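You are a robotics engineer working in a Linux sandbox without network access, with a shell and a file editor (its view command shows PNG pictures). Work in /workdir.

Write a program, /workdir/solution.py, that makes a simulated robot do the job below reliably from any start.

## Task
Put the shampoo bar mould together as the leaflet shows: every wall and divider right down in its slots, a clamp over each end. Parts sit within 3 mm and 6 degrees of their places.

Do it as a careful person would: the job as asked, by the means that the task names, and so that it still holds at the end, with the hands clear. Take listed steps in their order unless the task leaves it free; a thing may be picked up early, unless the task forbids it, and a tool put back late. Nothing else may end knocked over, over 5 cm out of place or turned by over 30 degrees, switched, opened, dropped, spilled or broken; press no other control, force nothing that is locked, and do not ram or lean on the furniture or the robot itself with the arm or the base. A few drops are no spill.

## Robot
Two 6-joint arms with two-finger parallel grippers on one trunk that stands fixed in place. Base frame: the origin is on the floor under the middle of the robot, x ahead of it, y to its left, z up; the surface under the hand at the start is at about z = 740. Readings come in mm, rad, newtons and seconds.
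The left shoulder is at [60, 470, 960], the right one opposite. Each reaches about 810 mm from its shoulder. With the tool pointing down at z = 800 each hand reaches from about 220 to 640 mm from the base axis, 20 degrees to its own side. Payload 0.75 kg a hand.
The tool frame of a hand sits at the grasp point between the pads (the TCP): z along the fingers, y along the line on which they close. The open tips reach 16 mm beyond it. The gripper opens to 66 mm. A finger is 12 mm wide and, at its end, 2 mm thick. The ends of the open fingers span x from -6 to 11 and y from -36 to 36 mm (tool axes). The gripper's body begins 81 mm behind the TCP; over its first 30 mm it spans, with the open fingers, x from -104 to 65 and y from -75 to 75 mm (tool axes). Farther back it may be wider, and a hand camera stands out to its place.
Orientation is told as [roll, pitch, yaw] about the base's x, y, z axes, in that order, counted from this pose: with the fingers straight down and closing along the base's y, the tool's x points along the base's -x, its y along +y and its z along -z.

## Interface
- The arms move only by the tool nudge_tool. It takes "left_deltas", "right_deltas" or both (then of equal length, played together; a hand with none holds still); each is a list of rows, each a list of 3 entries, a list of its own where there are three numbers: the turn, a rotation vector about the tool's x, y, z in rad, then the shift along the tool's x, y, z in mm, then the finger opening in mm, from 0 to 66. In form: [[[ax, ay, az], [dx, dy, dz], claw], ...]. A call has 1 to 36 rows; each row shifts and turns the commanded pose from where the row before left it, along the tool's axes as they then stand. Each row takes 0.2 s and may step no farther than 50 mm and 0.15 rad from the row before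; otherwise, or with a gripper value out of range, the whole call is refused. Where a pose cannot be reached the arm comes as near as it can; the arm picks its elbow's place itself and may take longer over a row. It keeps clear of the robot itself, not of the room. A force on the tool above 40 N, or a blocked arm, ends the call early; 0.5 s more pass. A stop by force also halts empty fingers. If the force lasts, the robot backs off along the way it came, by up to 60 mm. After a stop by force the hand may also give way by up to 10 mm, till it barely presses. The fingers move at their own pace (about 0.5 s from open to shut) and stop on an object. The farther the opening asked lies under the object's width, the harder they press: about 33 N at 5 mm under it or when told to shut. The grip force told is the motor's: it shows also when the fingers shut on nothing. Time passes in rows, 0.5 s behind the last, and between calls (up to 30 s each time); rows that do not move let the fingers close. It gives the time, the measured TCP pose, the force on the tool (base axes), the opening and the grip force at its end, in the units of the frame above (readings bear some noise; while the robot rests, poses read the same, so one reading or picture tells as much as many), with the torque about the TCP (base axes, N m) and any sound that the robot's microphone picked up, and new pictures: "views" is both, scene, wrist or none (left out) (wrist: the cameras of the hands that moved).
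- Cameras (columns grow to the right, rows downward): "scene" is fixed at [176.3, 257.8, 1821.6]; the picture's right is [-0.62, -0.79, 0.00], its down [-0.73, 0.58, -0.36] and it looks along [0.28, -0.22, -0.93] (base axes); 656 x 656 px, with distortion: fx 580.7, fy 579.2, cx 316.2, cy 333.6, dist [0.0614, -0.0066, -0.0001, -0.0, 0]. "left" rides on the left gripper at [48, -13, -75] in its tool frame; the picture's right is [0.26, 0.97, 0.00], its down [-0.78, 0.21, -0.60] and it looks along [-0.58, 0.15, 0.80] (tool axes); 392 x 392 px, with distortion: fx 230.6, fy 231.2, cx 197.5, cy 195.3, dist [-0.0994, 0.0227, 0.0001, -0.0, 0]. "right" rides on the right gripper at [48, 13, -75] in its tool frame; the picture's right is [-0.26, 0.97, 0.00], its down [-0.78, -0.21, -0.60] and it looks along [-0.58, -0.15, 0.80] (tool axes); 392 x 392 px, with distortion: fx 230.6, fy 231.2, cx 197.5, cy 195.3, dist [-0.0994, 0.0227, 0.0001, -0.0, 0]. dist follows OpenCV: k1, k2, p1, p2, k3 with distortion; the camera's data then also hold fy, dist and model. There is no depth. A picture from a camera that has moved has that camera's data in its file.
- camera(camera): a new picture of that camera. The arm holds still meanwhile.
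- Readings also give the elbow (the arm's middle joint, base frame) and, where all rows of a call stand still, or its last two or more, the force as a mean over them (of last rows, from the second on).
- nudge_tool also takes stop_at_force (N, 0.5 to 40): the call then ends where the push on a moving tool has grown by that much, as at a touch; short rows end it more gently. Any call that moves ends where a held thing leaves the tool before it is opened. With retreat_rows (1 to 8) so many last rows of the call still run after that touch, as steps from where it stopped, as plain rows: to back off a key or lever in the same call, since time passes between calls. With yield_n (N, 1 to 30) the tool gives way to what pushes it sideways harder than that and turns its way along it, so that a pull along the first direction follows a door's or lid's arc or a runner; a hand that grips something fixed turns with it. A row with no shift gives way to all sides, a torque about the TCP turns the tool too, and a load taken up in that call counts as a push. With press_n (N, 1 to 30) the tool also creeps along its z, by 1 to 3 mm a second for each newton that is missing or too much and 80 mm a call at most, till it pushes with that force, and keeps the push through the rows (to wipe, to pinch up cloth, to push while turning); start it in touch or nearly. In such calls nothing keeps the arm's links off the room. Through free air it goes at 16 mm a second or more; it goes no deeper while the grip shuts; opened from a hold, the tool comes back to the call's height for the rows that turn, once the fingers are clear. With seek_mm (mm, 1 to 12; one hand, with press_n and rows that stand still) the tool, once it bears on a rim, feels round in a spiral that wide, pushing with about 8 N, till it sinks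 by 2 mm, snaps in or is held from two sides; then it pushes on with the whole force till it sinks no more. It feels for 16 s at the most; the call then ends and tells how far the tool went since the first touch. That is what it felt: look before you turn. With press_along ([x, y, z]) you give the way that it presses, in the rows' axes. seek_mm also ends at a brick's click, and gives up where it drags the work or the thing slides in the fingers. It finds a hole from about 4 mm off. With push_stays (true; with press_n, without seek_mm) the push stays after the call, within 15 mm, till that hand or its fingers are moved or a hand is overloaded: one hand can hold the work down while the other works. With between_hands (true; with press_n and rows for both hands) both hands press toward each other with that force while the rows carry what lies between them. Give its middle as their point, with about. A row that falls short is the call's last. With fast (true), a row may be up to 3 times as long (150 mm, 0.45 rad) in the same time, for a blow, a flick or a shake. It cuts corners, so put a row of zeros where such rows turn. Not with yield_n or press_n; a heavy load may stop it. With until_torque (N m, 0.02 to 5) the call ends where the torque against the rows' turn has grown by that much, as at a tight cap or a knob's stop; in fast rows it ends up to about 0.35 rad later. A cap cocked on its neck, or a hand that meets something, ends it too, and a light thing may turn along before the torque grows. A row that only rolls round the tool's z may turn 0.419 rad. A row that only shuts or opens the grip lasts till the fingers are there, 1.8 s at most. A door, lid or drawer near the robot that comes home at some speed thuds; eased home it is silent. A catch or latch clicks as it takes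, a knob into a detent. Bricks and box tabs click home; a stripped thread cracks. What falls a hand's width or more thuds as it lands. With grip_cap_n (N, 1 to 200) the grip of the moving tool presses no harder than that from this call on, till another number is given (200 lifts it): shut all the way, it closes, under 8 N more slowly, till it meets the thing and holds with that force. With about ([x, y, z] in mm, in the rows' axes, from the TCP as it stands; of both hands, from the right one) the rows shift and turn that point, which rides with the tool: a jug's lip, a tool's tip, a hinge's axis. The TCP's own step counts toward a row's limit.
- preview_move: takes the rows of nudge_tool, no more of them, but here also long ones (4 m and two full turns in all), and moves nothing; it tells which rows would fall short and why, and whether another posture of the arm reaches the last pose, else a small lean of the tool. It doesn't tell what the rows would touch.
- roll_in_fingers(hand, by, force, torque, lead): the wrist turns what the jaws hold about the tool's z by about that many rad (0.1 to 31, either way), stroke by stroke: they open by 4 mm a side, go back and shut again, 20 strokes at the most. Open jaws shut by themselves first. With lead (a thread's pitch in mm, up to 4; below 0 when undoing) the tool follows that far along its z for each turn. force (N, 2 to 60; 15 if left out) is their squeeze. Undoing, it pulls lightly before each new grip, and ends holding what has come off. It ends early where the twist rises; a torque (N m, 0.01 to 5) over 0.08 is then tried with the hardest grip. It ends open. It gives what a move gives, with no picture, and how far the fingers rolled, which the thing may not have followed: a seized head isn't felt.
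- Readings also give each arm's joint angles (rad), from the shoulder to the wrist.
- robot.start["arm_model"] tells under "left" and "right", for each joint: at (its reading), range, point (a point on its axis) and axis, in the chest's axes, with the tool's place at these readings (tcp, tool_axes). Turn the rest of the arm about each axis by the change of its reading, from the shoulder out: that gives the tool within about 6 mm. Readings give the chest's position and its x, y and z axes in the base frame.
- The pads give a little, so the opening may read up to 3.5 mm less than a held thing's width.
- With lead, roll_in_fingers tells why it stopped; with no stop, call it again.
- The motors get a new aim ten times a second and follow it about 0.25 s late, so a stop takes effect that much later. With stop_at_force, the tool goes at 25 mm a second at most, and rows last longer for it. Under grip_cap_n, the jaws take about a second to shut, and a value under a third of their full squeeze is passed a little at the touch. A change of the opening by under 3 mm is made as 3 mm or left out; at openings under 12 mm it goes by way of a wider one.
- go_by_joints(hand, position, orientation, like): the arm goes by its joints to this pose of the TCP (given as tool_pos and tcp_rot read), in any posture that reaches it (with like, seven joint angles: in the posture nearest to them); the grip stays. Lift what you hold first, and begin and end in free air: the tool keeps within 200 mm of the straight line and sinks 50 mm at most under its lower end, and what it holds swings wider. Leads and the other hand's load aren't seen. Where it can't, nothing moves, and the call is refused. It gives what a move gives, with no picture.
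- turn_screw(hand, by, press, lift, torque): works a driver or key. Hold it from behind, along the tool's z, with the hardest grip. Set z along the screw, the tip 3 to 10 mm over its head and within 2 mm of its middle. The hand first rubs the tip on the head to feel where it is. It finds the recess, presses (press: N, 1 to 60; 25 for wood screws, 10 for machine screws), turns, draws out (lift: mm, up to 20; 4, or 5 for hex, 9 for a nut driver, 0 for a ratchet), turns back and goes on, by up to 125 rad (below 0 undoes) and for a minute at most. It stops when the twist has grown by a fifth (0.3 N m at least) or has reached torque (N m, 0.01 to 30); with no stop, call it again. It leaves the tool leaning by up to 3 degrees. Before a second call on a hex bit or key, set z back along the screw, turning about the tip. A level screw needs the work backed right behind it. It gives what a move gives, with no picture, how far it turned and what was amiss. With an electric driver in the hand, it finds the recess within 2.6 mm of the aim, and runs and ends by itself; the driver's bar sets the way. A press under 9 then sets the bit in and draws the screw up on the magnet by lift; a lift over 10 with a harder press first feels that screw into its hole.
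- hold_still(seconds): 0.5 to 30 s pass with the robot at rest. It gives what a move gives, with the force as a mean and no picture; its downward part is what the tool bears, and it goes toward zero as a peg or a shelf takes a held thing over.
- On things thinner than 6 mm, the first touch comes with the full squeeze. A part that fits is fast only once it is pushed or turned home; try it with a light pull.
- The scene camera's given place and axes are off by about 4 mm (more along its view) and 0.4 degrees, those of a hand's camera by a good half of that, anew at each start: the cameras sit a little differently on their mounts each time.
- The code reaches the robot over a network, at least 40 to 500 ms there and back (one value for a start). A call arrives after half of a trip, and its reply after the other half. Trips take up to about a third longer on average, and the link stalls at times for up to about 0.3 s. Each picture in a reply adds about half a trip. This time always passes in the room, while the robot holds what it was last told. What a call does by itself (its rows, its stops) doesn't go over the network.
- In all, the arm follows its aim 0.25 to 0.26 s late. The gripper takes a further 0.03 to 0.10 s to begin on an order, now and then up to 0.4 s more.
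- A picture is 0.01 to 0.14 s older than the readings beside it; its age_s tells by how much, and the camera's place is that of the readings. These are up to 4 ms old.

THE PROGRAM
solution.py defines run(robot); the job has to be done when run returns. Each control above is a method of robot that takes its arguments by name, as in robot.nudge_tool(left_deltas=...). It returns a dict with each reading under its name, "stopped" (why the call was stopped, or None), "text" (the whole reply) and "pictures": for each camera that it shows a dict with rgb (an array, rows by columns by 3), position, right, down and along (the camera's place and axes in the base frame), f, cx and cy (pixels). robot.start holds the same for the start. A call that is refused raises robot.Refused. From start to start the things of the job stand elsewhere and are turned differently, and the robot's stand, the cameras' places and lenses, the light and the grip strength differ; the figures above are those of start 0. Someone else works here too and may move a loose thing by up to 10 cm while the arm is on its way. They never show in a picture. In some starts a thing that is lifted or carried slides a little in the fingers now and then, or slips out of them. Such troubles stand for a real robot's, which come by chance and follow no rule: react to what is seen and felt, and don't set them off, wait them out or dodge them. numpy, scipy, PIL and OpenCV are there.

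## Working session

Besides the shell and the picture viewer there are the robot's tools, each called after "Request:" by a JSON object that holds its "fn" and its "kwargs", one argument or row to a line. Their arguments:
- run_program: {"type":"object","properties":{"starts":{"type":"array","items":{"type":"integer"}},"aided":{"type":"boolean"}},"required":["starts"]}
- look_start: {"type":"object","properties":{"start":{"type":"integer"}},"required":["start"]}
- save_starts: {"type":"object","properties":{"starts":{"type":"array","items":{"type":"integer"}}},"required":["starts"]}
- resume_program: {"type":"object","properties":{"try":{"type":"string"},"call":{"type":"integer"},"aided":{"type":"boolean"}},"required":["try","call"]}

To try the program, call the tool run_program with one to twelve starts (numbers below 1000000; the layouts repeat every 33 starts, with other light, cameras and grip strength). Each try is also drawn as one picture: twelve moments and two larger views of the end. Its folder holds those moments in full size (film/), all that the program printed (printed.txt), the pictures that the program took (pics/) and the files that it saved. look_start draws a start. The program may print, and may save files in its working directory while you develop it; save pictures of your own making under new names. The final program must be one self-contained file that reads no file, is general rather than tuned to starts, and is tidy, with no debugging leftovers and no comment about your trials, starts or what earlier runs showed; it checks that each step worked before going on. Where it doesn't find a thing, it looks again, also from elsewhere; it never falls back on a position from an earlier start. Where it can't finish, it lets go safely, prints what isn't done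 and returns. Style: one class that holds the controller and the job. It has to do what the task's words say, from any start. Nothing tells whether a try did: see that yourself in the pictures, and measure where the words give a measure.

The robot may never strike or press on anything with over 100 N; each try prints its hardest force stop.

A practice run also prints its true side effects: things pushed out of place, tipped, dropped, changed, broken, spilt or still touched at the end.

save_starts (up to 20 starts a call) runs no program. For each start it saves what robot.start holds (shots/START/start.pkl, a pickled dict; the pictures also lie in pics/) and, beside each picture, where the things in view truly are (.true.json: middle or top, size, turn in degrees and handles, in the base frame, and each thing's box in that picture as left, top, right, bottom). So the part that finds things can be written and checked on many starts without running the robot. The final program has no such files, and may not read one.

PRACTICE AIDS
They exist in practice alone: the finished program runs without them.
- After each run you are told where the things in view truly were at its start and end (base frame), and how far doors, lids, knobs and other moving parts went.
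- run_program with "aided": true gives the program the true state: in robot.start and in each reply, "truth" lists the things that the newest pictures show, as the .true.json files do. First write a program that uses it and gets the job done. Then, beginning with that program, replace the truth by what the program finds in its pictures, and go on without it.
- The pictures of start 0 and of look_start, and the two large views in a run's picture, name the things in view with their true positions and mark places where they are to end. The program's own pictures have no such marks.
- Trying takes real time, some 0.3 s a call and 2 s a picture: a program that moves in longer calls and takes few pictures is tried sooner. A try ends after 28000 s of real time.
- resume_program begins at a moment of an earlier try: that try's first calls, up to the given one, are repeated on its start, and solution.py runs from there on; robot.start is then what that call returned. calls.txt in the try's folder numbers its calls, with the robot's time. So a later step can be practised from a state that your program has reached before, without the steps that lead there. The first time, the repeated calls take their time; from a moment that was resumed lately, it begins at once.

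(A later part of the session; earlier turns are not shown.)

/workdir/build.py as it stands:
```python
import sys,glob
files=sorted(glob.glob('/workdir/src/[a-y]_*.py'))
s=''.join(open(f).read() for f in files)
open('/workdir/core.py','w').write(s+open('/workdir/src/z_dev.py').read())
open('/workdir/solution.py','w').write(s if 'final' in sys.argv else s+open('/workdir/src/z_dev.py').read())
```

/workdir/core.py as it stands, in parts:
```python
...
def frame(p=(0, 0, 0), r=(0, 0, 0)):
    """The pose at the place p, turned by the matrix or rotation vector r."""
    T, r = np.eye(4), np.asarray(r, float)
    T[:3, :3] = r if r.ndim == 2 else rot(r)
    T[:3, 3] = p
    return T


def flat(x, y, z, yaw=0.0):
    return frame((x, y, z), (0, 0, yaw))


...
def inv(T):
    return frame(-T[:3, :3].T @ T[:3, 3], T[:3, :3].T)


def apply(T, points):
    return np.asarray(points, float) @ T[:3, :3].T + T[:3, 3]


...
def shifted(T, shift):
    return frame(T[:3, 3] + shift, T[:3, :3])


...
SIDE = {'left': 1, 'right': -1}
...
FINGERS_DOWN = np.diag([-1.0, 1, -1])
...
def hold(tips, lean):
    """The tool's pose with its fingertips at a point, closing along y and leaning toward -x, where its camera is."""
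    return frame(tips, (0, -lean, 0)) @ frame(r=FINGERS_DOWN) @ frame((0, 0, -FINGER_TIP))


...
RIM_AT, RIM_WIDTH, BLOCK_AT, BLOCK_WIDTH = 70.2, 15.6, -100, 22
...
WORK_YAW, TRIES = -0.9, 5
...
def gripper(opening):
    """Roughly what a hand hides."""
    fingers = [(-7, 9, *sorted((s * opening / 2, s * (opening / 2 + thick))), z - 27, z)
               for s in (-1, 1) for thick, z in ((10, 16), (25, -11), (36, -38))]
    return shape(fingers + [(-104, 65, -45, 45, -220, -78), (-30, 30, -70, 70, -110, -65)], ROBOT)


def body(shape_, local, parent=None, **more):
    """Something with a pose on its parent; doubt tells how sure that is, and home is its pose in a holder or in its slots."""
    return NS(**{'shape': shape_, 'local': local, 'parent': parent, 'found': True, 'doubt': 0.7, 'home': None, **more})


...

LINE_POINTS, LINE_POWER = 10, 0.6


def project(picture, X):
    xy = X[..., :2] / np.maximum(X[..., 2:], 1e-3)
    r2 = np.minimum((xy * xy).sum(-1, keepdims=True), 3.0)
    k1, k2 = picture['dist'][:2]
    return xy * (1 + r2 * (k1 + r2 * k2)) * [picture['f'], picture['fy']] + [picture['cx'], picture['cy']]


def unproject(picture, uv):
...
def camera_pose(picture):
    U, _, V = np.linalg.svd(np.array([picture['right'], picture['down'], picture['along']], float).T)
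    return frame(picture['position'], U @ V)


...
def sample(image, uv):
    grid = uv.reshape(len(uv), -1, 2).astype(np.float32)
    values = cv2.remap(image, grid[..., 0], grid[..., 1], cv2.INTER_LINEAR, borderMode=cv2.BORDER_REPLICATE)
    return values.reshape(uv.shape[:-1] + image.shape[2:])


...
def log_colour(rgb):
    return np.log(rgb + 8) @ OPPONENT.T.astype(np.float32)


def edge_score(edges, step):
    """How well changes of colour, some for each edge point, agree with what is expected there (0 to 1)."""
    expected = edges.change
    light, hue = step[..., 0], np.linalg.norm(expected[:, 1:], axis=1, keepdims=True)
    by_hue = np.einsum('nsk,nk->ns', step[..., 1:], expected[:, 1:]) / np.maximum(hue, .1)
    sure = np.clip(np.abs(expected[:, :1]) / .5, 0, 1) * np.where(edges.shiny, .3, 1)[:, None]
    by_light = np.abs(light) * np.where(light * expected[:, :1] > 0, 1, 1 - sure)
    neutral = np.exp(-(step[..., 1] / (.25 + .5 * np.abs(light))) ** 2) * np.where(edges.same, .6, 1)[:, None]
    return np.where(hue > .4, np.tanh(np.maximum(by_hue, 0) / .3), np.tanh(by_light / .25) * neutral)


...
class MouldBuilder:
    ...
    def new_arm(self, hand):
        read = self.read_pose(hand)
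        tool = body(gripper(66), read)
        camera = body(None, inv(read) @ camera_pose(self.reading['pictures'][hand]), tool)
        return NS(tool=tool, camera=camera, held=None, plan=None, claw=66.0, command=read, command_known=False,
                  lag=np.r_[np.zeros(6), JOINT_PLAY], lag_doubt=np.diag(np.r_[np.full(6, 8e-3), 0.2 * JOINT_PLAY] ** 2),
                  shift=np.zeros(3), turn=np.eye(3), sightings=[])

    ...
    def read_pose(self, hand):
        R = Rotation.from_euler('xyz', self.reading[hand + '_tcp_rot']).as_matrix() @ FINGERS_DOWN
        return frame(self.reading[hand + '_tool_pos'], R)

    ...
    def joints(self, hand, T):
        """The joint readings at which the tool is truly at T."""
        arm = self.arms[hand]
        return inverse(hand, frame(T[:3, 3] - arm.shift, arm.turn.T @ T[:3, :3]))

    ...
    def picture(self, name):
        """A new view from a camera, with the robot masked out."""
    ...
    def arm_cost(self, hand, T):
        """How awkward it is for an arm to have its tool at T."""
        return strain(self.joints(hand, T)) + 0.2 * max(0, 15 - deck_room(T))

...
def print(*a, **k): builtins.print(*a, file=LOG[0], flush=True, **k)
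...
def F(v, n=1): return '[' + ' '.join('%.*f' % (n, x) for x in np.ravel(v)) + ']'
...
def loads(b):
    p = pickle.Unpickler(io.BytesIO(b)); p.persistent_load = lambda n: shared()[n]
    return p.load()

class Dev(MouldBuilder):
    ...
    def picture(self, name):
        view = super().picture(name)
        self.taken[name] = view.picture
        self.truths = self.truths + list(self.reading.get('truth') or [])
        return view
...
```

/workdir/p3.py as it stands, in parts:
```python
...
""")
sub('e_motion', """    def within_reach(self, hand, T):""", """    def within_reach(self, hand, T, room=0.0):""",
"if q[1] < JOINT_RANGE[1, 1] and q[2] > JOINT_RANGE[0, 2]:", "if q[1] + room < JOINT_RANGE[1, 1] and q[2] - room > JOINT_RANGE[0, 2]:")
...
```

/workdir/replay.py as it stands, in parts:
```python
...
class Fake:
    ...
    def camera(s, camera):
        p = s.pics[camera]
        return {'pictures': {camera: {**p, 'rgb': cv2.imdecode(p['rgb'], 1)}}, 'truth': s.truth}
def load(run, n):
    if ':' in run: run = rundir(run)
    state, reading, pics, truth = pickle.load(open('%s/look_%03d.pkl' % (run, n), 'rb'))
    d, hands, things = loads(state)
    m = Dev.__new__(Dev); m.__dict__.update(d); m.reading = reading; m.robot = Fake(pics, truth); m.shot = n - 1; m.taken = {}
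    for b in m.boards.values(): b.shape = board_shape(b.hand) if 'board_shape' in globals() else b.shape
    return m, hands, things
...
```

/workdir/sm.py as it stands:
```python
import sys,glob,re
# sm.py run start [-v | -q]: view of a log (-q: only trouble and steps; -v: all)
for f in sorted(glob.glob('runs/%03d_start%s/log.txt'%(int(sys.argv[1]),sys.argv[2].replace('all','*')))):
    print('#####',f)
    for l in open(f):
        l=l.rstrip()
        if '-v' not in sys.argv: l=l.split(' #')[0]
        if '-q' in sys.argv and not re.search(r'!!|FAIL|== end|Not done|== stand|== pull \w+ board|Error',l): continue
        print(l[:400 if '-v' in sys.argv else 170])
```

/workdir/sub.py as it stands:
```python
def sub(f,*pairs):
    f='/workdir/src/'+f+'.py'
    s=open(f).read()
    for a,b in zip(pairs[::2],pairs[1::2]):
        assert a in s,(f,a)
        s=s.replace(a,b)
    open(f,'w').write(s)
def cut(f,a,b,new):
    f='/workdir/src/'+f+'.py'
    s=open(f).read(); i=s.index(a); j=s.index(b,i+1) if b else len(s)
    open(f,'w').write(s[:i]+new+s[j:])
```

```bash
cd /workdir && python sm.py 22 115 | grep -B6 -A10 "stop left" | cut -c1-150; python sm.py 22 118 | grep -B9 -A6 "stop right" | cut -c1-150; ls runs/022_start118 | grep -v look_; cat runs/022_start118/printed.txt | head
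```

```text
    L103 clamp 0.87 rel [-1.3 -0.8 0.1]
  sits [-1.2 -0.3 0.2 -1.2 -1.2 0.1]
== pick left clamp [418 389 768] t 745.5
    L104 base 0.94 abs [-3.1 7.0] yaw -55 true 125
    L105 clamp 0.91 abs [-8.5 2.9 2.2] dyaw 2 tilt 4
  plan cost 0.10 tilt 0 lean -18 tips [0 0 9] w 13.3
  !! stop left [410 390 889] t 769.1 e tool; the commanded pose is now the measured one []
  !! SETBACK the left arm was stopped on its way t 769.1 L 105 l w 0.0 z 889 r w 66.0 z 961
    C106 scene base [0.89 0.68] abs [-5.7 8.1] yaw -56 true 125
    C107 scene clamp [0.70 0.58] abs [-1.0 8.6 0.0] dyaw -1 tilt 90 lying
    L108 board 0.89 abs [-4.8 6.5] yaw -88 true -90
    C109 left clamp [0.78 0.70] abs [-7.4 -0.2 0.0] dyaw 2 tilt 90 lying
== stand up left
    L110 clamp 0.84 abs [-5.9 0.7 -3.4] dyaw 2 tilt 90
    L111 clamp 0.82 abs [-6.0 0.7 -3.3] dyaw 2 tilt 90
    L112 clamp 0.83 abs [-12.2 7.6 -1.7] dyaw 3 tilt 90
    L113 clamp 0.88 abs [-12.6 7.5 -1.5] dyaw 3 tilt 90
  down 18s near [-2.8 1.4 22.8] far [-2.7 1.7 26.2] F [6 11 2]
    L85 short 0.91 rel [0.4 0.4 -0.4]
  sits [-0.5 0.8 -0.6 -0.5 0.8 -0.2]
== pick right clamp [425 -321 772] t 691.5
    L86 base 0.95 abs [7.3 1.6] yaw -59 true 122
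    L87 clamp 0.84 abs [2.5 -1.2 1.3] dyaw 0 tilt 10
  plan cost 0.10 tilt 0 lean -18 tips [0 0 9] w 11.8
    L88 clamp 0.87 rel [-0.9 -0.4 -0.3]
    L89 clamp 0.83 rel [-1.6 -0.9 -0.8]
  !! stop right [397 -89 870] t 732.9 e tool; the commanded pose is now the measured one []
  !! SETBACK the clamp has slipped out of the fingers t 738.9 L 89 l w 65.6 z 989 r w 0.0 z 861
    C90 scene base [0.94 0.67] abs [2.8 2.1] yaw -58 true 122
    C91 scene clamp [0.40 0.37] abs [39.4 -218.7 -64.3] dyaw 71 tilt 4
    L92 board 0.88 abs [3.6 -1.7] yaw -93 true -93
    C93 right clamp [0.61 0.60] abs [-91.4 -318.8 25.0] dyaw 6 tilt 90
    L94 board 0.82 abs [3.5 -1.7] yaw -93 true -93
calls.txt
film
film.png
log.txt
pics
printed.txt
solution.py
```

```bash
cd /workdir && python sm.py 22 110 | sed -n 9,45p | cut -c1-150; python sm.py 22 117 -v | sed -n 10,22p | cut -c1-250
```

```text
    L8 board 0.91 abs [-2.6 2.5] yaw -91 true -92
    C9 right clamp [0.72 0.66] abs [-14.7 -1.1 -2.0] dyaw 0 tilt 9
    L10 board 0.87 abs [-2.6 2.4] yaw -91 true -92
    C11 right clamp [0.79 0.62] abs [-0.8 2.1 -0.4] dyaw 0 tilt 9
== pull left base [481.6 -7.0] -20 -> [360.0 -0.0] -54 room [57 55 52 50 50 52 50 63]
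    L12 base 0.93 abs [-4.0 2.7] yaw -21 true 159
    L13 base 0.93 abs [-4.0 2.7] yaw -20 true 159
    L14 base 0.96 abs [-4.5 4.7] yaw -20 true 159
    L15 base 0.96 abs [-7.6 6.0] yaw -21 true 159
    L16 base 0.92 abs [-11.7 7.4] yaw -23 true 157
    L17 base 0.90 abs [-9.6 7.1] yaw -25 true 155
  !! SETBACK the base has slipped out of the fingers t 90.2 L 17 l w 18.5 z 774 r w 66.1 z 976
    C18 scene base [0.95 0.63] abs [-4.4 4.1] yaw -32 true 148
== pull left base [440.6 -9.9] -32 -> [360.0 -0.0] -54 room [54 50 47 43 45 48 49 63]
    L19 base 0.97 abs [-4.7 3.4] yaw -32 true 148
    L20 base 0.94 abs [-4.7 3.5] yaw -32 true 148
  !! SETBACK the base is not in the fingers t 126.2 L 20 l w 0.0 z 781 r w 66.1 z 977
    C21 scene base [0.95 0.63] abs [-4.2 4.1] yaw -32 true 148
== pull left base [440.8 -9.9] -32 -> [360.0 0.0] -54 room [57 57 57 57 53 50 49 63]
    L22 base 0.98 abs [-4.5 3.7] yaw -32 true 148
    L23 base 0.93 abs [-4.5 3.7] yaw -32 true 148
  !! SETBACK the base is not in the fingers t 157.5 L 23 l w 0.0 z 781 r w 66.1 z 977
    C24 scene base [0.95 0.63] abs [-3.9 4.1] yaw -32 true 148
== pull left base [441.1 -9.9] -32 -> [360.0 0.0] -54 room [53 50 46 42 45 48 49 63]
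    L25 base 0.98 abs [-5.1 3.6] yaw -32 true 148
    L26 base 0.94 abs [-5.0 3.6] yaw -32 true 148
  !! SETBACK the base is not in the fingers t 188.9 L 26 l w 0.0 z 781 r w 66.1 z 978
    C27 scene base [0.95 0.64] abs [-4.6 4.4] yaw -32 true 148
== pull left base [441.4 -9.6] -32 -> [360.0 0.0] -54 room [48 39 30 24 29 40 50 63]
    L28 base 0.97 abs [-4.9 4.0] yaw -32 true 148
    L29 base 0.93 abs [-4.9 4.1] yaw -32 true 148
  !! SETBACK the base is not in the fingers t 226.1 L 29 l w 0.0 z 781 r w 66.1 z 978
Not done, as the base is not in the fingers: side wall, side wall, end wall, end wall, long divider, short divider, short divider, short divider, shor
== end t 239.2 fitted 0
    C9 right clamp [0.85 0.62] abs [3.5 0.3 0.0] dyaw -1 tilt 0
== pull left base [517.9 -45.9] 28 -> [360.0 0.0] -49 room [23 23 23 23 46 65 44 35]
    L10 base 0.98 abs [2.8 -2.1] yaw 27 true 28 # *base 490/496 0.1s left jump [0.1 0.5 -4.0] [-0.9 -0.6 0.4] q [0.99 1.06 0.41 -0.14 1.64 1.48]
    L11 base 0.92 abs [2.8 -2.1] yaw 27 true 28 # *base 325/349 0.1s left jump [0.6 -0.4 -0.4] [-0.3 -0.2 -0.4] q [0.99 1.15 0.44 -0.14 1.53 1.47]
  !! SETBACK the base is not in the fingers t 73.1 L 11 l w 0.0 z 782 r w 65.9 z 975
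    C12 scene base [0.95 0.72] abs [3.0 -1.9] yaw 28 true 28
== pull left base [518.0 -45.9] 28 -> [360.0 0.0] -49 room [42 69 51 27 27 18 23 35]
    L13 base 0.93 abs [2.3 -1.3] yaw 27 true 28 # *base 391/414 0.1s left jump [0.5 -0.5 0.5] [0.2 0.1 0.1] q [0.90 1.04 0.44 -0.14 1.64 1.39]
    L14 base 0.96 abs [2.3 -1.3] yaw 27 true 28 # *base 328/338 0.1s left jump [-1.2 0.2 -1.3] [-0.1 -0.6 -0.3] q [0.90 1.17 0.39 -0.13 1.55 1.38]
  !! SETBACK the base is not in the fingers t 133.0 L 14 l w 0.0 z 812 r w 65.9 z 976
    C15 scene base [0.95 0.72] abs [3.0 -1.9] yaw 28 true 28
== pull left base [518.0 -45.9] 28 -> [360.0 -0.0] -49 room [28 35 44 53 68 50 39 35]
    L16 base 0.93 abs [2.5 -1.4] yaw 27 true 28 # *base 395/421 0.1s left jump [0.2 -0.2 -0.1] [0.1 -0.1 0.1] q [0.90 1.04 0.43 -0.14 1.63 1.39]
```

```bash
cd /workdir && awk '$2>108 && $2<130' runs/022_start110/calls.txt; cat > t12.py <<'EOF'
from replay import *
for run,n in (('22:117',10),('22:117',13),('22:110',12),('22:110',19)):
    m,h,t=load(run,n)
    base=m.base
    goal=flat(360,0,740,WORK_YAW)
    handles=[(s * RIM_AT, 17, RIM_WIDTH) for s in (-1, 1)]
    options = [(abs(lean - 0.2) + 0.006 * offset + 0.3 * (hand == 'right'), hand, (y,offset,lean),
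                    frame((0, y, 0), (0, 0, np.pi * (hand == 'right'))) @ hold((-offset, 0, z), lean))
                   for hand in HANDS for y, z, width in handles
                   for offset in (0, 40, 80) for lean in (0.1, 0.2, 0.3, 0.45, 0.6)]
    r=sorted([(o[0] + max(m.arm_cost(o[1], T @ o[3]) for T in (base.local, goal)),o[1],o[2],F(m.joints(o[1],base.local@o[3]),2)) for o in options])
    print(run,n,F(base.local[:2,3]),m.arms['left'].shift); [print('  ',x) for x in r[:4]]
EOF
python t12.py
```

```text
48 110.2 s nudge_tool
49 111.6 s nudge_tool
50 111.9 s camera
51 113.9 s nudge_tool
52 114.2 s camera
53 117.2 s nudge_tool
54 119.0 s nudge_tool
55 120.8 s nudge_tool
56 122.6 s nudge_tool
57 124.8 s nudge_tool
58 126.2 s nudge_tool
59 128.2 s nudge_tool
22:117 10 [517.9 -45.9] [-0.3 -3.1  5.7]
   (np.float64(100.20404716301178), 'left', (-70.2, 0, 0.2), '[0.90 1.37 0.20 -0.13 1.54 1.41]')
   (np.float64(100.20404716301178), 'left', (70.2, 0, 0.2), '[0.86 1.37 0.20 -0.13 1.53 1.37]')
   (np.float64(100.21617911615903), 'left', (70.2, 0, 0.3), '[0.90 1.33 0.28 -0.23 1.47 1.42]')
   (np.float64(100.27337095077738), 'left', (70.2, 40, 0.2), '[0.93 1.25 0.44 -0.14 1.42 1.45]')
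22:117 13 [518.0 -45.9] [ 0.1 -2.7  1.7]
   (np.float64(100.20404716301178), 'left', (-70.2, 0, 0.2), '[0.90 1.36 0.20 -0.13 1.55 1.40]')
   (np.float64(100.20404716301178), 'left', (70.2, 0, 0.2), '[0.86 1.36 0.20 -0.13 1.55 1.36]')
   (np.float64(100.30404716301177), 'left', (-70.2, 0, 0.1), '[0.88 1.36 0.20 -0.04 1.57 1.37]')
   (np.float64(100.30404716301177), 'left', (-70.2, 0, 0.3), '[0.93 1.37 0.20 -0.23 1.54 1.43]')
22:110 12 [481.6 -7.0] [-1.   3.   5.3]
   (0.09999999999999998, 'left', (70.2, 0, 0.3), '[0.78 0.93 1.10 -0.14 0.81 0.50]')
   (np.float64(0.1393786598556579), 'left', (70.2, 0, 0.2), '[0.77 1.00 0.95 -0.07 0.98 0.43]')
   (0.24, 'left', (70.2, 40, 0.2), '[0.80 0.86 1.23 -0.08 0.84 0.48]')
   (0.33999999999999997, 'left', (70.2, 40, 0.1), '[0.78 0.92 1.09 -0.02 1.01 0.42]')
22:110 19 [440.6 -9.9] [-1.7  6.   1.1]
   (0.0, 'left', (70.2, 0, 0.2), '[0.81 0.96 1.01 -0.05 0.98 0.26]')
   (0.09999999999999998, 'left', (70.2, 0, 0.3), '[0.82 0.89 1.17 -0.09 0.79 0.31]')
   (0.24, 'left', (70.2, 40, 0.2), '[0.83 0.82 1.29 -0.06 0.84 0.30]')
   (0.3, 'right', (-70.2, 0, 0.2), '[0.77 0.92 1.09 0.21 1.22 -1.85]')
```

```bash
cd /workdir && cat > solution.py <<'EOF'
def run(robot):
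    print(robot.start['text'][:600])
    robot.camera(camera='left')
    robot.camera(camera='scene')
EOF
```

```text
(no output)
```

Request:
{"fn": "resume_program", "kwargs": {
  "try": "022_start110",
  "call": 57,
  "aided": true
}}

```text
start 110: the program ran to its end; ended at 126 s after 2 calls; force stops 0; side effects: md base is still touched; picture: runs/023_start110/film.png
truly, at the start (base frame, mm): mould base middle [486.0, -11.0, 752.0], turned 159.0 degrees; mould side middle [517.0, 305.0, 780.0], turned -90.0 degrees; mould end middle [651.0, -282.0, 774.0], turned -92.0 degrees; mould clamp middle [427.0, -380.0, 773.0], turned -168.0 degrees; mould side middle [582.0, 305.0, 780.0], turned -90.0 degrees; mould end middle [646.0, -426.0, 774.0], turned -92.0 degrees; mould clamp middle [388.0, 376.0, 767.0], turned 32.0 degrees; long divider middle [652.0, 305.0, 774.0], turned -90.0 degrees; short divider middle [516.0, -278.0, 780.0], turned -92.0 degrees; short divider middle [511.0, -422.0, 780.0], turned -92.0 degrees; short divider middle [581.0, -280.0, 780.0], turned -92.0 degrees; short divider middle [576.0, -424.0, 780.0], turned -92.0 degrees; parts board middle [549.0, -351.0, 759.0], turned -92.0 degrees; parts board middle [552.0, 305.0, 759.0], turned -90.0 degrees; teal t-shirt middle [556.0, -618.0, 776.0], its own corners (two of the hem, then the upper outer ends) [[569.0, -700.0, 746.0], [552.0, -631.0, 745.0], [660.0, -571.0, 745.0], [481.0, -675.0, 745.0]], the middle of its top edge [581.0, -540.0, 750.0], 19% lying open; laundry tub middle [565.0, -626.0, 782.0], turned -90.0 degrees
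truly, at the end (base frame, mm): mould base middle [445.0, -14.0, 752.0], turned 148.0 degrees; mould side middle [517.0, 305.0, 780.0], turned -90.0 degrees; mould end middle [651.0, -282.0, 774.0], turned -92.0 degrees; mould clamp middle [427.0, -380.0, 773.0], turned -168.0 degrees; mould side middle [582.0, 305.0, 780.0], turned -90.0 degrees; mould end middle [646.0, -426.0, 774.0], turned -92.0 degrees; mould clamp middle [388.0, 376.0, 767.0], turned 32.0 degrees; long divider middle [652.0, 305.0, 774.0], turned -90.0 degrees; short divider middle [516.0, -278.0, 780.0], turned -92.0 degrees; short divider middle [511.0, -422.0, 780.0], turned -92.0 degrees; short divider middle [581.0, -280.0, 780.0], turned -92.0 degrees; short divider middle [576.0, -424.0, 780.0], turned -92.0 degrees; parts board middle [552.0, 305.0, 759.0], turned -90.0 degrees; leaflet middle [809.0, -47.0, 873.0], turned -88.0 degrees; parts board middle [549.0, -351.0, 759.0], turned -92.0 degrees
time_s: 124.8
left_tool_pos: [478.8, 42.1, 780.3]
left_tcp_rot: [0.002, -0.217, -0.569]
left_contact_force: [-5.6, 6.5, 14.9]
left_ft_torque: [0.33, 0.23, 0.08]
left_width: 24.3
left_finger_force: 0.5
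left_joint angles: [0.813, 0.948, 0.0, 1.002, -0.065, 0.983, 0.274]
left_elbow: [251.1, 267.9, 1085.9]
right_tool_pos: [136.3, -168.7, 975.3]
right_tcp_rot: [0.018, 0.019, 1.265]
right_contact_force: [0.6, 1.2, -0.4]
right_ft_torque: [0.02, -0.01, -0.02]
right_width: 66.1
right_finger_force: 0.1
right_joint angles: [1.311, -0.103, 0.0, 1.977, 0.019, 1.286, 0.04]
right_elbow: [67.2, -443.0, 1264.9
```

```bash
cd /workdir && python build.py && ls runs/023_start110/pics && python -c "
import cv2,glob,numpy as np
f=sorted(glob.glob('runs/023_start110/pics/*left.png'))[-1]
a=cv2.imread(f); b=cv2.resize(a[90:290,100:300],None,fx=4,fy=4,interpolation=cv2.INTER_CUBIC)
cv2.imwrite('v/m.png',np.hstack([cv2.resize(a,(800,800)),b]))"
```

```text
075_left.json
075_left.png
076_scene.json
076_scene.png
```

View /workdir/v/m.png

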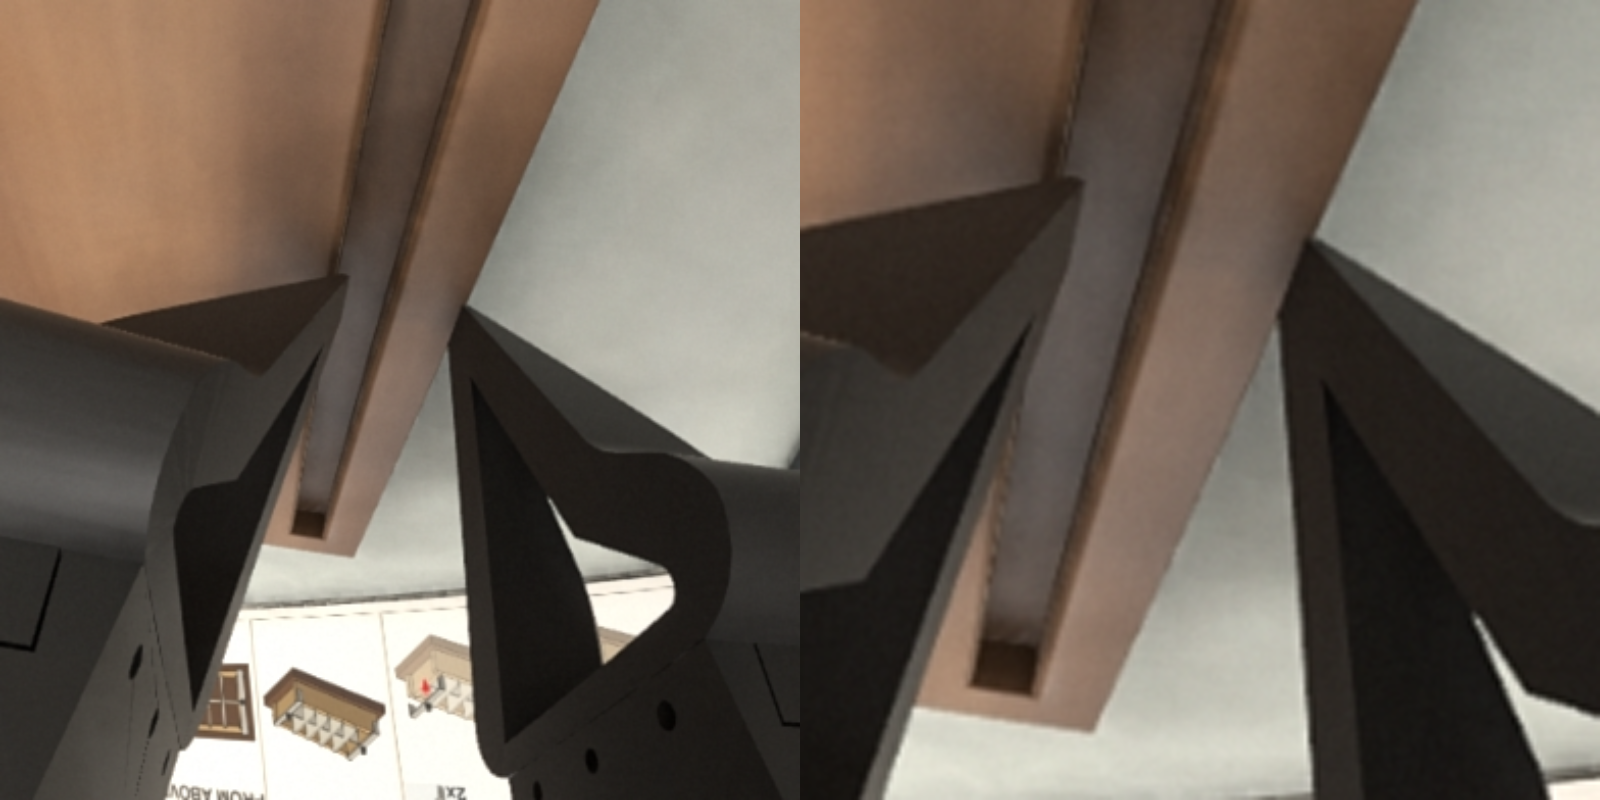

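```bash
cd /workdir; ls shots/0 shots/0/pics; python - <<'EOF'
import cv2,glob,numpy as np,pickle
ims=[];acc={'left':[],'right':[]}
for s in range(40):
    st=pickle.load(open('shots/%d/start.pkl'%s,'rb'))
    for h in acc: acc[h].append(st['pictures'][h]['rgb'])
    if s<3: print({k:(np.round(v,2) if k!='rgb' else 0) for k,v in st['pictures']['left'].items() if k in('f','fy','cx','cy','dist')})
row1=np.hstack([cv2.resize(acc['left'][k][...,::-1],(392,392)) for k in (0,1,2)]+[np.mean(acc['left'],0).astype('u1')[...,::-1]])
row2=np.hstack([cv2.resize(acc['right'][k][...,::-1],(392,392)) for k in (0,1,2)]+[np.mean(acc['right'],0).astype('u1')[...,::-1]])
cv2.imwrite('v/m.png',np.vstack([row1,row2]))
EOF
```

```text
shots/0:
pics
start.pkl

shots/0/pics:
000_left.json
000_left.png
000_left.true.json
000_right.json
000_right.png
000_right.true.json
000_scene.json
000_scene.png
000_scene.true.json
{'f': np.float64(230.6), 'cx': np.float64(197.5), 'cy': np.float64(195.3), 'fy': np.float64(231.2), 'dist': array([-0.1 ,  0.02,  0.  , -0.  ,  0.  ])}
{'f': np.float64(230.6), 'cx': np.float64(197.5), 'cy': np.float64(195.3), 'fy': np.float64(231.2), 'dist': array([-0.1 ,  0.02,  0.  , -0.  ,  0.  ])}
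{'f': np.float64(230.6), 'cx': np.float64(197.5), 'cy': np.float64(195.3), 'fy': np.float64(231.2), 'dist': array([-0.1 ,  0.02,  0.  , -0.  ,  0.  ])}
```

View /workdir/v/m.png

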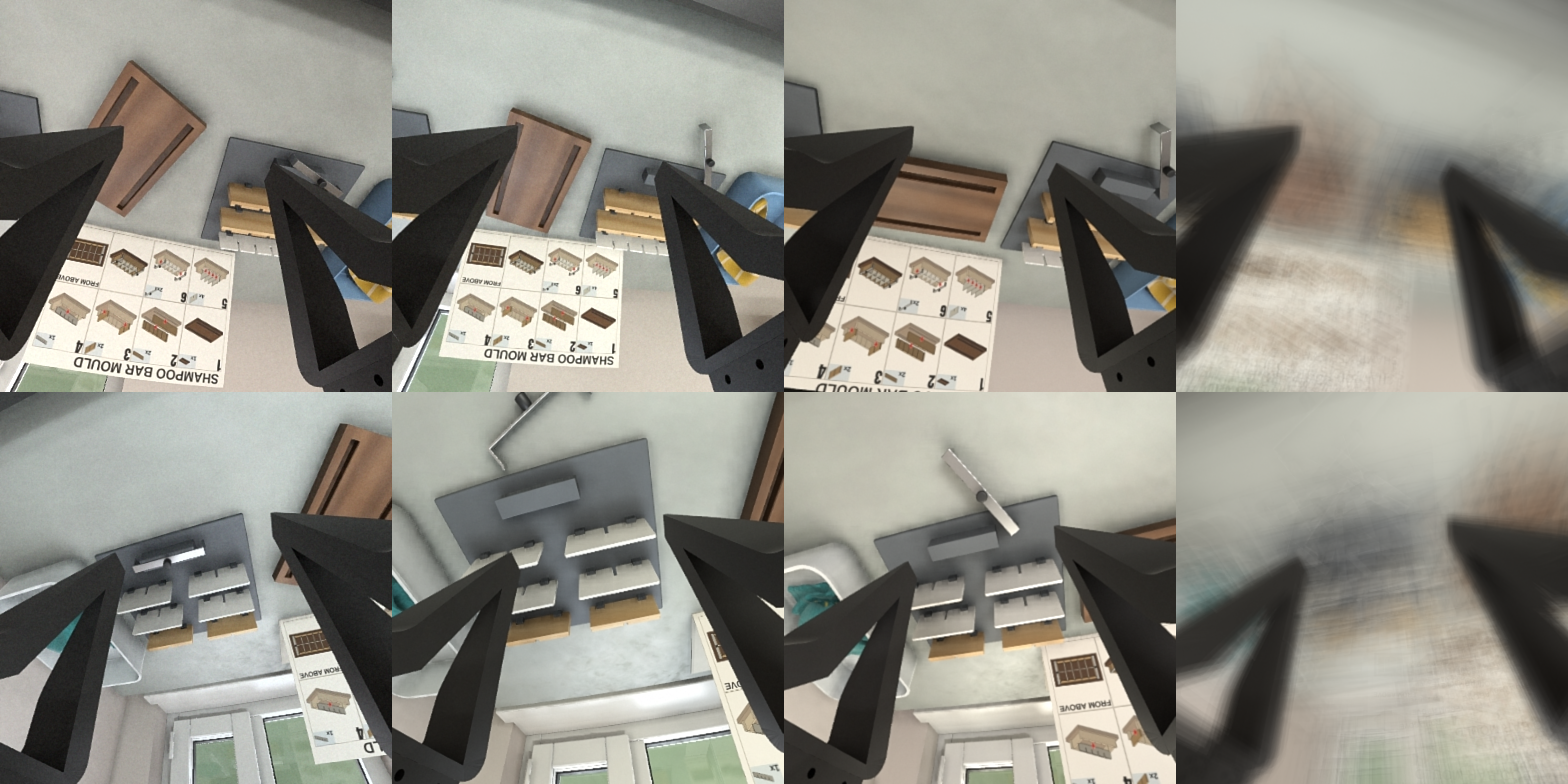

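```bash
cd /workdir && cat > t13.py <<'EOF'
from core import *
import pickle
S=[pickle.load(open('shots/%d/start.pkl'%s,'rb')) for s in range(40)]
def mount(st,h):
    R=Rotation.from_euler('xyz', st[h+'_tcp_rot']).as_matrix() @ FINGERS_DOWN
    return inv(frame(st[h+'_tool_pos'],R)) @ camera_pose(st['pictures'][h])
if __name__=='__main__':
    for h in HANDS:
        M=np.array([mount(s,h) for s in S]); print(h,F(M[:,:3,3].mean(0),2),F(M[:,:3,3].std(0),2), [set(np.round(s['pictures'][h][k],1) for s in S) for k in ('f','cx','cy')], np.std([s[h+'_width'] for s in S]))
    ims=[]
    for h in HANDS:
        p=S[0]['pictures'][h]; C=np.mean([mount(s,h) for s in S],0)
        im=np.median([np.log(s['pictures'][h]['rgb']+8.).mean(2) for s in S],0); im=((im-im.min())/np.ptp(im)*255).astype('u1')
        im=cv2.cvtColor(cv2.resize(im[100:300],None,fx=4,fy=4,interpolation=cv2.INTER_CUBIC),cv2.COLOR_GRAY2BGR)
        for y in (-33,33,-35,35):
            for x in (-6,6):
                u=(project(p,apply(inv(C),(x,y,16)))-(0,100)+.5)*4-.5
                cv2.circle(im,tuple(u.round().astype(int).tolist()),3,(0,0,255),-1)
        ims.append(im[:600])
    cv2.imwrite('v/m.png',np.vstack(ims))
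EOF
sed -i 's/^def print(\*a, \*\*k).*/def print(*a, **k): builtins.print(*a, file=LOG[0], flush=True, **k)/' src/z_dev.py; python t13.py
```

```text
left [47.69 -12.70 -74.71] [0.53 0.68 0.15] [{np.float64(230.6)}, {np.float64(197.5)}, {np.float64(195.3)}] 0.07206767652699378
right [47.67 12.66 -75.30] [0.55 0.55 0.15] [{np.float64(230.6)}, {np.float64(197.5)}, {np.float64(195.3)}] 0.07206767652699378
```

View /workdir/v/m.png

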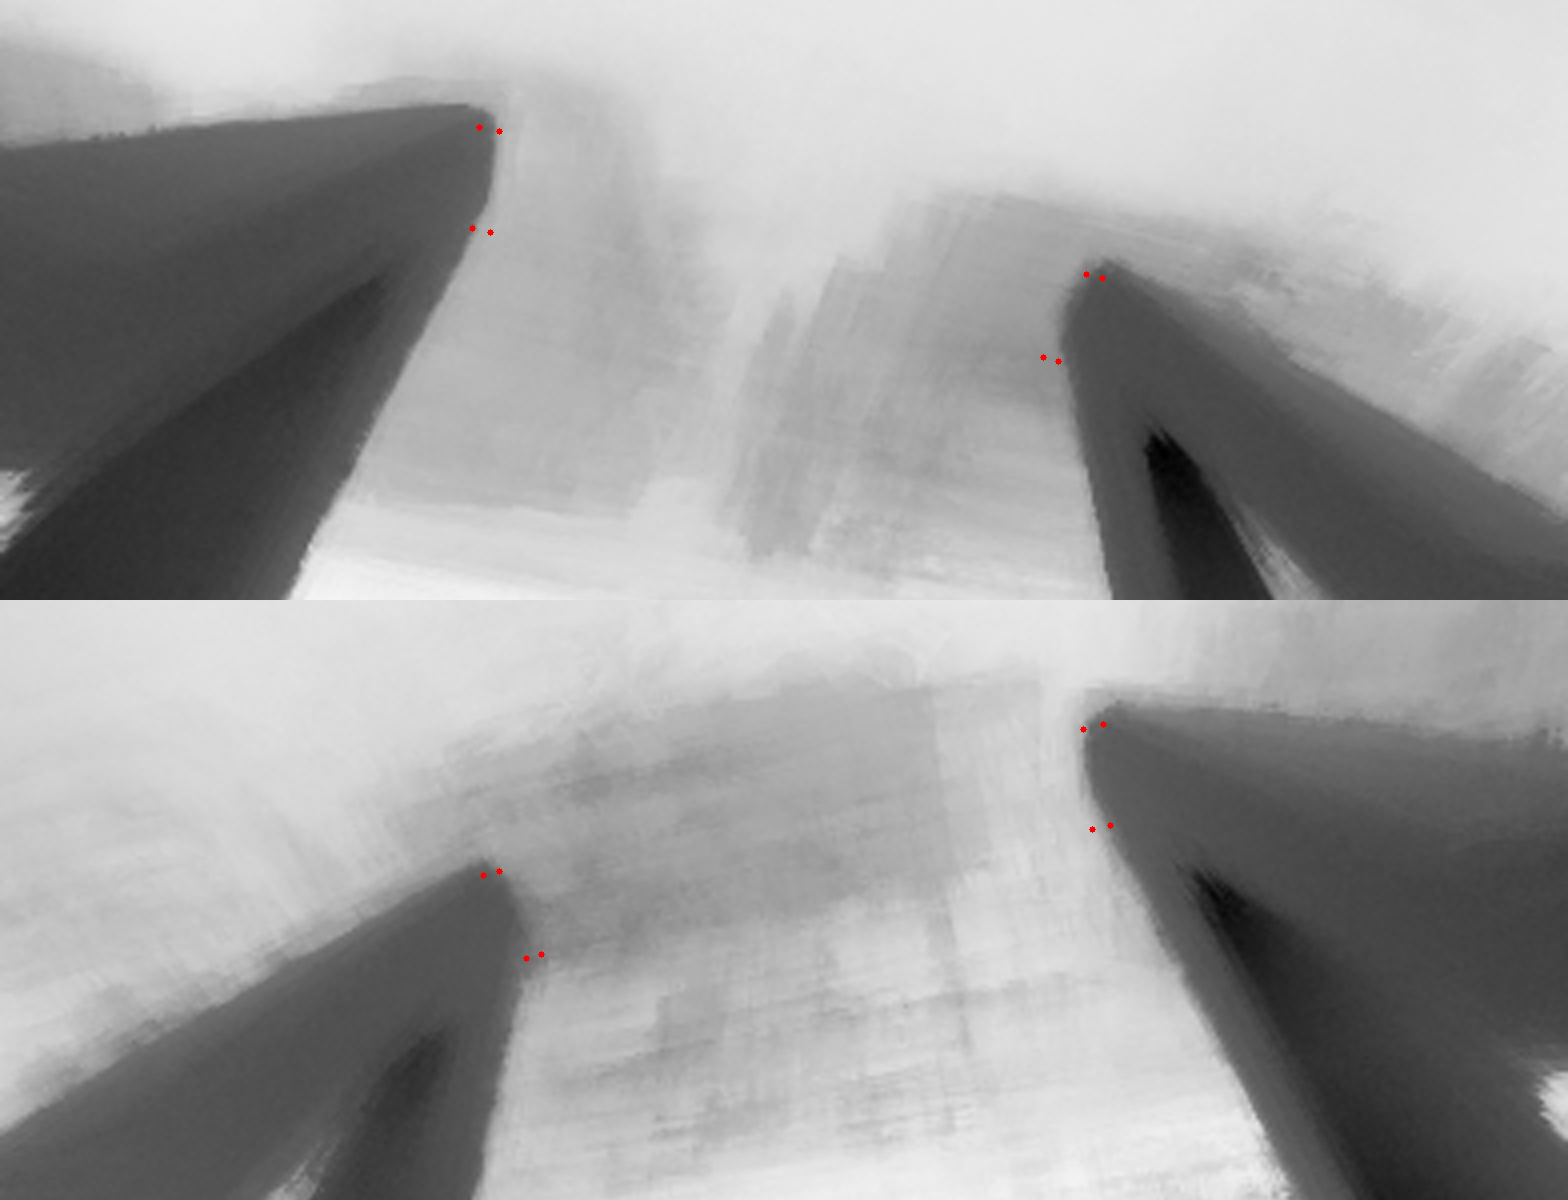

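```bash
cd /workdir && cat > t14.py <<'EOF'
from t13 import *
C=np.mean([mount(s,'left') for s in S],0); p=S[0]['pictures']['left']
def back(u,v,n,d):
    r=C[:3,:3]@unproject(p,np.array([(u+.5)/4-.5,(v+.5)/4-.5+100])); n=np.array(n,float)
    return C[:3,3]+r*(d-n@C[:3,3])/(n@r)
A=[back(220,121,(1,0,0),13),back(478,102,(0,0,1),16),back(496,120,(0,0,1),16),back(492,200,(0,0,1),16),back(340,500,(0,1,0),-33)]
B=[back(1350,398,(1,0,0),12),back(1105,257,(0,0,1),16),back(1092,268,(0,0,1),16),back(1061,332,(0,0,1),16),back(1107,580,(0,1,0),33)]
E=np.array([[A[0],A[1]],[A[2],A[3]],[A[3],A[4]],[B[1],B[0]],[B[3],B[2]],[B[4],B[3]]])
def calibrate(picture,camera,hand,E):
    X=(E[:,:1]+np.linspace(.1,.9,9)[:,None]*(E[:,1:]-E[:,:1]))*[1,SIDE[hand],1]
    uv=project(picture,apply(inv(camera),X)); t=uv[:,-1:]-uv[:,:1]
    out=SIDE[hand]*(t[...,::-1]*[1,-1]/np.linalg.norm(t,axis=2,keepdims=True))[:,:,None]
    light=cv2.GaussianBlur(log_colour(picture['rgb'].astype(np.float32))[...,0],(0,0),.8)
    best=np.zeros(3)
    for pitch in (.8,.15):
        shifts=best+pitch*(np.indices((19,19,19)).reshape(3,-1).T-9)
        uv=project(picture,apply(inv(camera),X[:,:,None]-shifts))
        f=lambda s: sample(light,(uv+s*out).reshape(-1,len(shifts),2))
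        score=np.tanh((f(1.2)-f(-1.2))/.6).mean(0)-2e-4*(shifts**2).sum(1)
        best=shifts[score.argmax()]
    uv=project(picture,apply(inv(camera),X-best))[:,:,None]
    s=np.arange(-3,3.01,.1)[:,None]
    g=sample(light,(uv+(s+.7)*out).reshape(-1,len(s),2))-sample(light,(uv+(s-.7)*out).reshape(-1,len(s),2))
    return best,score.max(),s[g.argmax(1),0].reshape(6,9),out[:,0,0]
for it in range(3):
    R={h:[calibrate(s['pictures'][h],mount(s,h),h,E) for s in S] for h in HANDS}
    for h in HANDS:
        b=np.array([r[0] for r in R[h]]); print(h,F(b.mean(0),2),F(b.std(0),2),F(np.abs(b).max(0)),'score',F(np.percentile([r[1] for r in R[h]],(0,10,50)),2))
    res=np.median([r[2] for h in HANDS for r in R[h]],0); print('res',F(res[:,[0,4,8]],1))
    for k in range(6):
        c=np.polyfit(np.linspace(.1,.9,9),res[k],1)
        for j in (0,1):
            d=apply(inv(C),E[k,j])[2]/230.6*np.polyval(c,j)
            E[k,j]+=C[:3,:2]@R['left'][0][3][k]*d
    E-=(np.mean([r[0] for r in R['left']],0)+np.mean([r[0] for r in R['right']],0)*[1,-1,1])/2
print(np.round(E,1).tolist())
import io
for run,n in (('022_start110',0),):
    pass
EOF
python t14.py
```

```text
left [-0.16 0.61 0.17] [1.95 1.71 2.86] [3.9 4.3 7.0] score [0.49 0.55 0.62]
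right [0.34 -0.09 -0.45] [2.26 1.47 2.33] [5.3 3.9 5.1] score [0.49 0.52 0.62]
res [-1.5 -0.9 -0.5 0.6 0.4 0.1 -0.6 -0.6 -0.9 0.0 0.5 0.7 0.6 0.5 0.3 -0.8 -0.5 -0.1]
left [-0.26 0.25 0.29] [1.97 1.71 2.84] [4.0 4.0 7.0] score [0.56 0.60 0.68]
right [0.32 0.27 -0.34] [2.29 1.44 2.34] [5.6 4.2 5.0] score [0.52 0.56 0.66]
res [-0.4 -0.2 -0.1 -0.1 0.0 -0.1 -0.0 0.0 -0.2 -0.1 0.2 0.2 -0.0 0.1 0.1 -0.1 -0.0 -0.1]
left [-0.27 0.25 0.25] [1.96 1.71 2.82] [4.0 4.0 7.0] score [0.57 0.61 0.69]
right [0.29 0.27 -0.36] [2.29 1.45 2.34] [5.6 4.2 5.0] score [0.53 0.56 0.66]
res [0.0 0.0 -0.1 -0.1 0.0 -0.1 0.0 -0.0 -0.1 -0.2 0.0 -0.1 -0.1 0.0 -0.1 0.0 0.0 0.1]
[[[12.4, -49.1, -8.6], [8.3, -35.6, 16.1]], [[7.1, -33.5, 16.2], [-2.2, -33.4, 16.2]], [[-2.2, -33.6, 16.3], [-5.9, -33.6, -26.3]], [[8.5, 33.9, 16.2], [12.2, 50.5, -8.4]], [[-2.2, 32.9, 16.3], [6.7, 32.9, 16.3]], [[-8.5, 33.0, -16.7], [-2.2, 33.3, 16.2]]]
```

```bash
cd /workdir && cat > p5.py <<'EOF'
from sub import *
sub('d_vis', """

LINE_POINTS, LINE_POWER = 10, 0.6
""", """# The edges of the open fingers that bound them in that picture, from end to end in the tool's frame.
FINGER_EDGES = np.array([[(12.4, -49.1, -8.6), (8.3, -35.6, 16.1)], [(7.1, -33.5, 16.2), (-2.2, -33.4, 16.2)],
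                         [(-2.2, -33.6, 16.3), (-5.9, -33.6, -26.3)], [(8.5, 33.9, 16.2), (12.2, 50.5, -8.4)],
                         [(-2.2, 32.9, 16.3), (6.7, 32.9, 16.3)], [(-8.5, 33.0, -16.7), (-2.2, 33.3, 16.2)]])
LINE_POINTS, LINE_POWER = 10, 0.6
""", '''def edge_score(edges, step):''', '''def true_mount(picture, mount, hand):
    """A camera's pose on its tool, put right by where the open fingers show, dark against what is behind them."""
    X = np.linspace(FINGER_EDGES[:, 0], FINGER_EDGES[:, 1], 11, axis=1)[:, 1:-1] * [1, SIDE[hand], 1]
    along = np.diff(project(picture, apply(inv(mount), X[:, ::8])), axis=1)[:, None]
    outward = SIDE[hand] * along[..., ::-1] * [1, -1] / np.linalg.norm(along, axis=-1, keepdims=True)
    light, best = cv2.GaussianBlur(log_colour(picture['rgb'].astype(np.float32))[..., 0], (0, 0), .8), np.zeros(3)
    for pitch in (.8, .15):
        shifts = best + pitch * (np.indices((19, 19, 19)).reshape(3, -1).T - 9)
        uv = project(picture, apply(inv(mount), X[:, :, None] - shifts))
        step = sample(light, np.vstack(uv + 1.2 * outward)) - sample(light, np.vstack(uv - 1.2 * outward))
        best = shifts[np.argmax(np.tanh(step / .6).mean(0) - 2e-4 * (shifts ** 2).sum(1))]
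    return shifted(mount, best)


def edge_score(edges, step):''')
sub('e_motion', """        read = self.read_pose(hand)
        tool = body(gripper(66), read)
        camera = body(None, inv(read) @ camera_pose(self.reading['pictures'][hand]), tool)
""", """        self.reading = {**self.reading, **self.robot.camera(camera=hand)}
        read, picture = self.read_pose(hand), self.reading['pictures'][hand]
        tool = body(gripper(66), read)
        camera = body(None, true_mount(picture, inv(read) @ camera_pose(picture), hand), tool)
""")
EOF
python p5.py && python build.py && cat > t15.py <<'EOF'
from replay import *
import json,os
for run in sorted(glob.glob('runs/02[12]_start*')):
    ys={h:[] for h in HANDS}; cam={}
    for f in sorted(glob.glob(run+'/look_*.pkl'))[::2]:
        state=pickle.load(open(f,'rb'))[0]; d,hands,things=loads(state)
        for h,a in d['arms'].items():
            cam[h]=a.camera.local
            if a.held is not None and a.held.doubt<1.5: ys[h].append(inv(a.held.local)[1,3]*-a.held.local[1,1])
    out=run[5:]
    for h in HANDS:
        f=sorted(glob.glob(run+'/pics/*_%s.png'%h))
        if not f: continue
        j=json.load(open(f[0][:-3]+'json')); j['rgb']=cv2.imread(f[0])[...,::-1]
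        out+=' %s %s %s held y %.1f'%(h,os.path.basename(f[0])[:3],F((true_mount(j,cam[h],h)-cam[h])[:3,3]),np.median(ys[h]) if ys[h] else np.nan)
    print(out)
EOF
python t15.py
```

```text
021_start1 left 000 [0.3 -0.7 -3.2] held y 0.6 right 000 [-2.2 0.9 1.3] held y -0.6
021_start10 left 000 [0.8 -1.6 3.2] held y 1.6 right 000 [-0.6 -0.9 4.2] held y 1.1
021_start18 left 000 [-0.8 -1.1 0.3] held y 1.0 right 000 [-1.1 -0.7 -0.3] held y 0.8
021_start19 left 000 [-1.6 2.6 6.4] held y -3.2 right 000 [-1.1 0.5 2.2] held y nan
021_start20 left 000 [3.2 -0.3 2.1] held y 0.1 right 000 [3.0 -1.3 -2.4] held y 1.6
021_start3 left 000 [2.1 0.5 -1.8] held y -0.7 right 000 [0.5 -2.2 -3.0] held y 2.6
022_start104 left 000 [2.1 0.9 -3.0] held y nan right 000 [4.8 1.6 0.2] held y nan
022_start106 left 000 [-1.1 0.0 3.3] held y -0.2 right 000 [-3.4 -1.4 3.3] held y 1.7
022_start109 left 000 [2.4 -1.8 -4.0] held y 1.5 right 000 [-1.1 1.2 0.0] held y -1.0
022_start110 left 000 [-0.5 2.2 -1.0] held y nan right 000 [0.0 -0.7 0.7] held y nan
022_start111 left 000 [1.3 -1.3 -4.3] held y 1.2 right 000 [-1.8 0.2 3.3] held y 0.2
022_start112 left 000 [1.3 -0.5 -4.0] held y 0.4 right 000 [1.9 1.1 -2.2] held y -0.9
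022_start113 left 000 [2.7 -1.3 -0.3] held y 1.2 right 000 [-0.3 -1.8 1.9] held y 2.0
022_start114 left 000 [-0.5 1.4 -1.2] held y -1.5 right 000 [-1.1 -0.2 2.8] held y 0.4
022_start115 left 000 [0.5 -1.9 -1.5] held y 1.9 right 000 [-4.1 2.4 3.8] held y -2.1
022_start116 left 000 [1.1 0.9 -2.8] held y -1.0 right 000 [1.9 2.7 1.2] held y -2.4
022_start117 left 000 [1.6 0.9 -1.9] held y nan right 000 [3.2 0.9 -1.6] held y nan
022_start118 left 000 [1.9 0.7 -1.0] held y -0.9 right 000 [-3.5 1.6 3.8] held y -1.5
```

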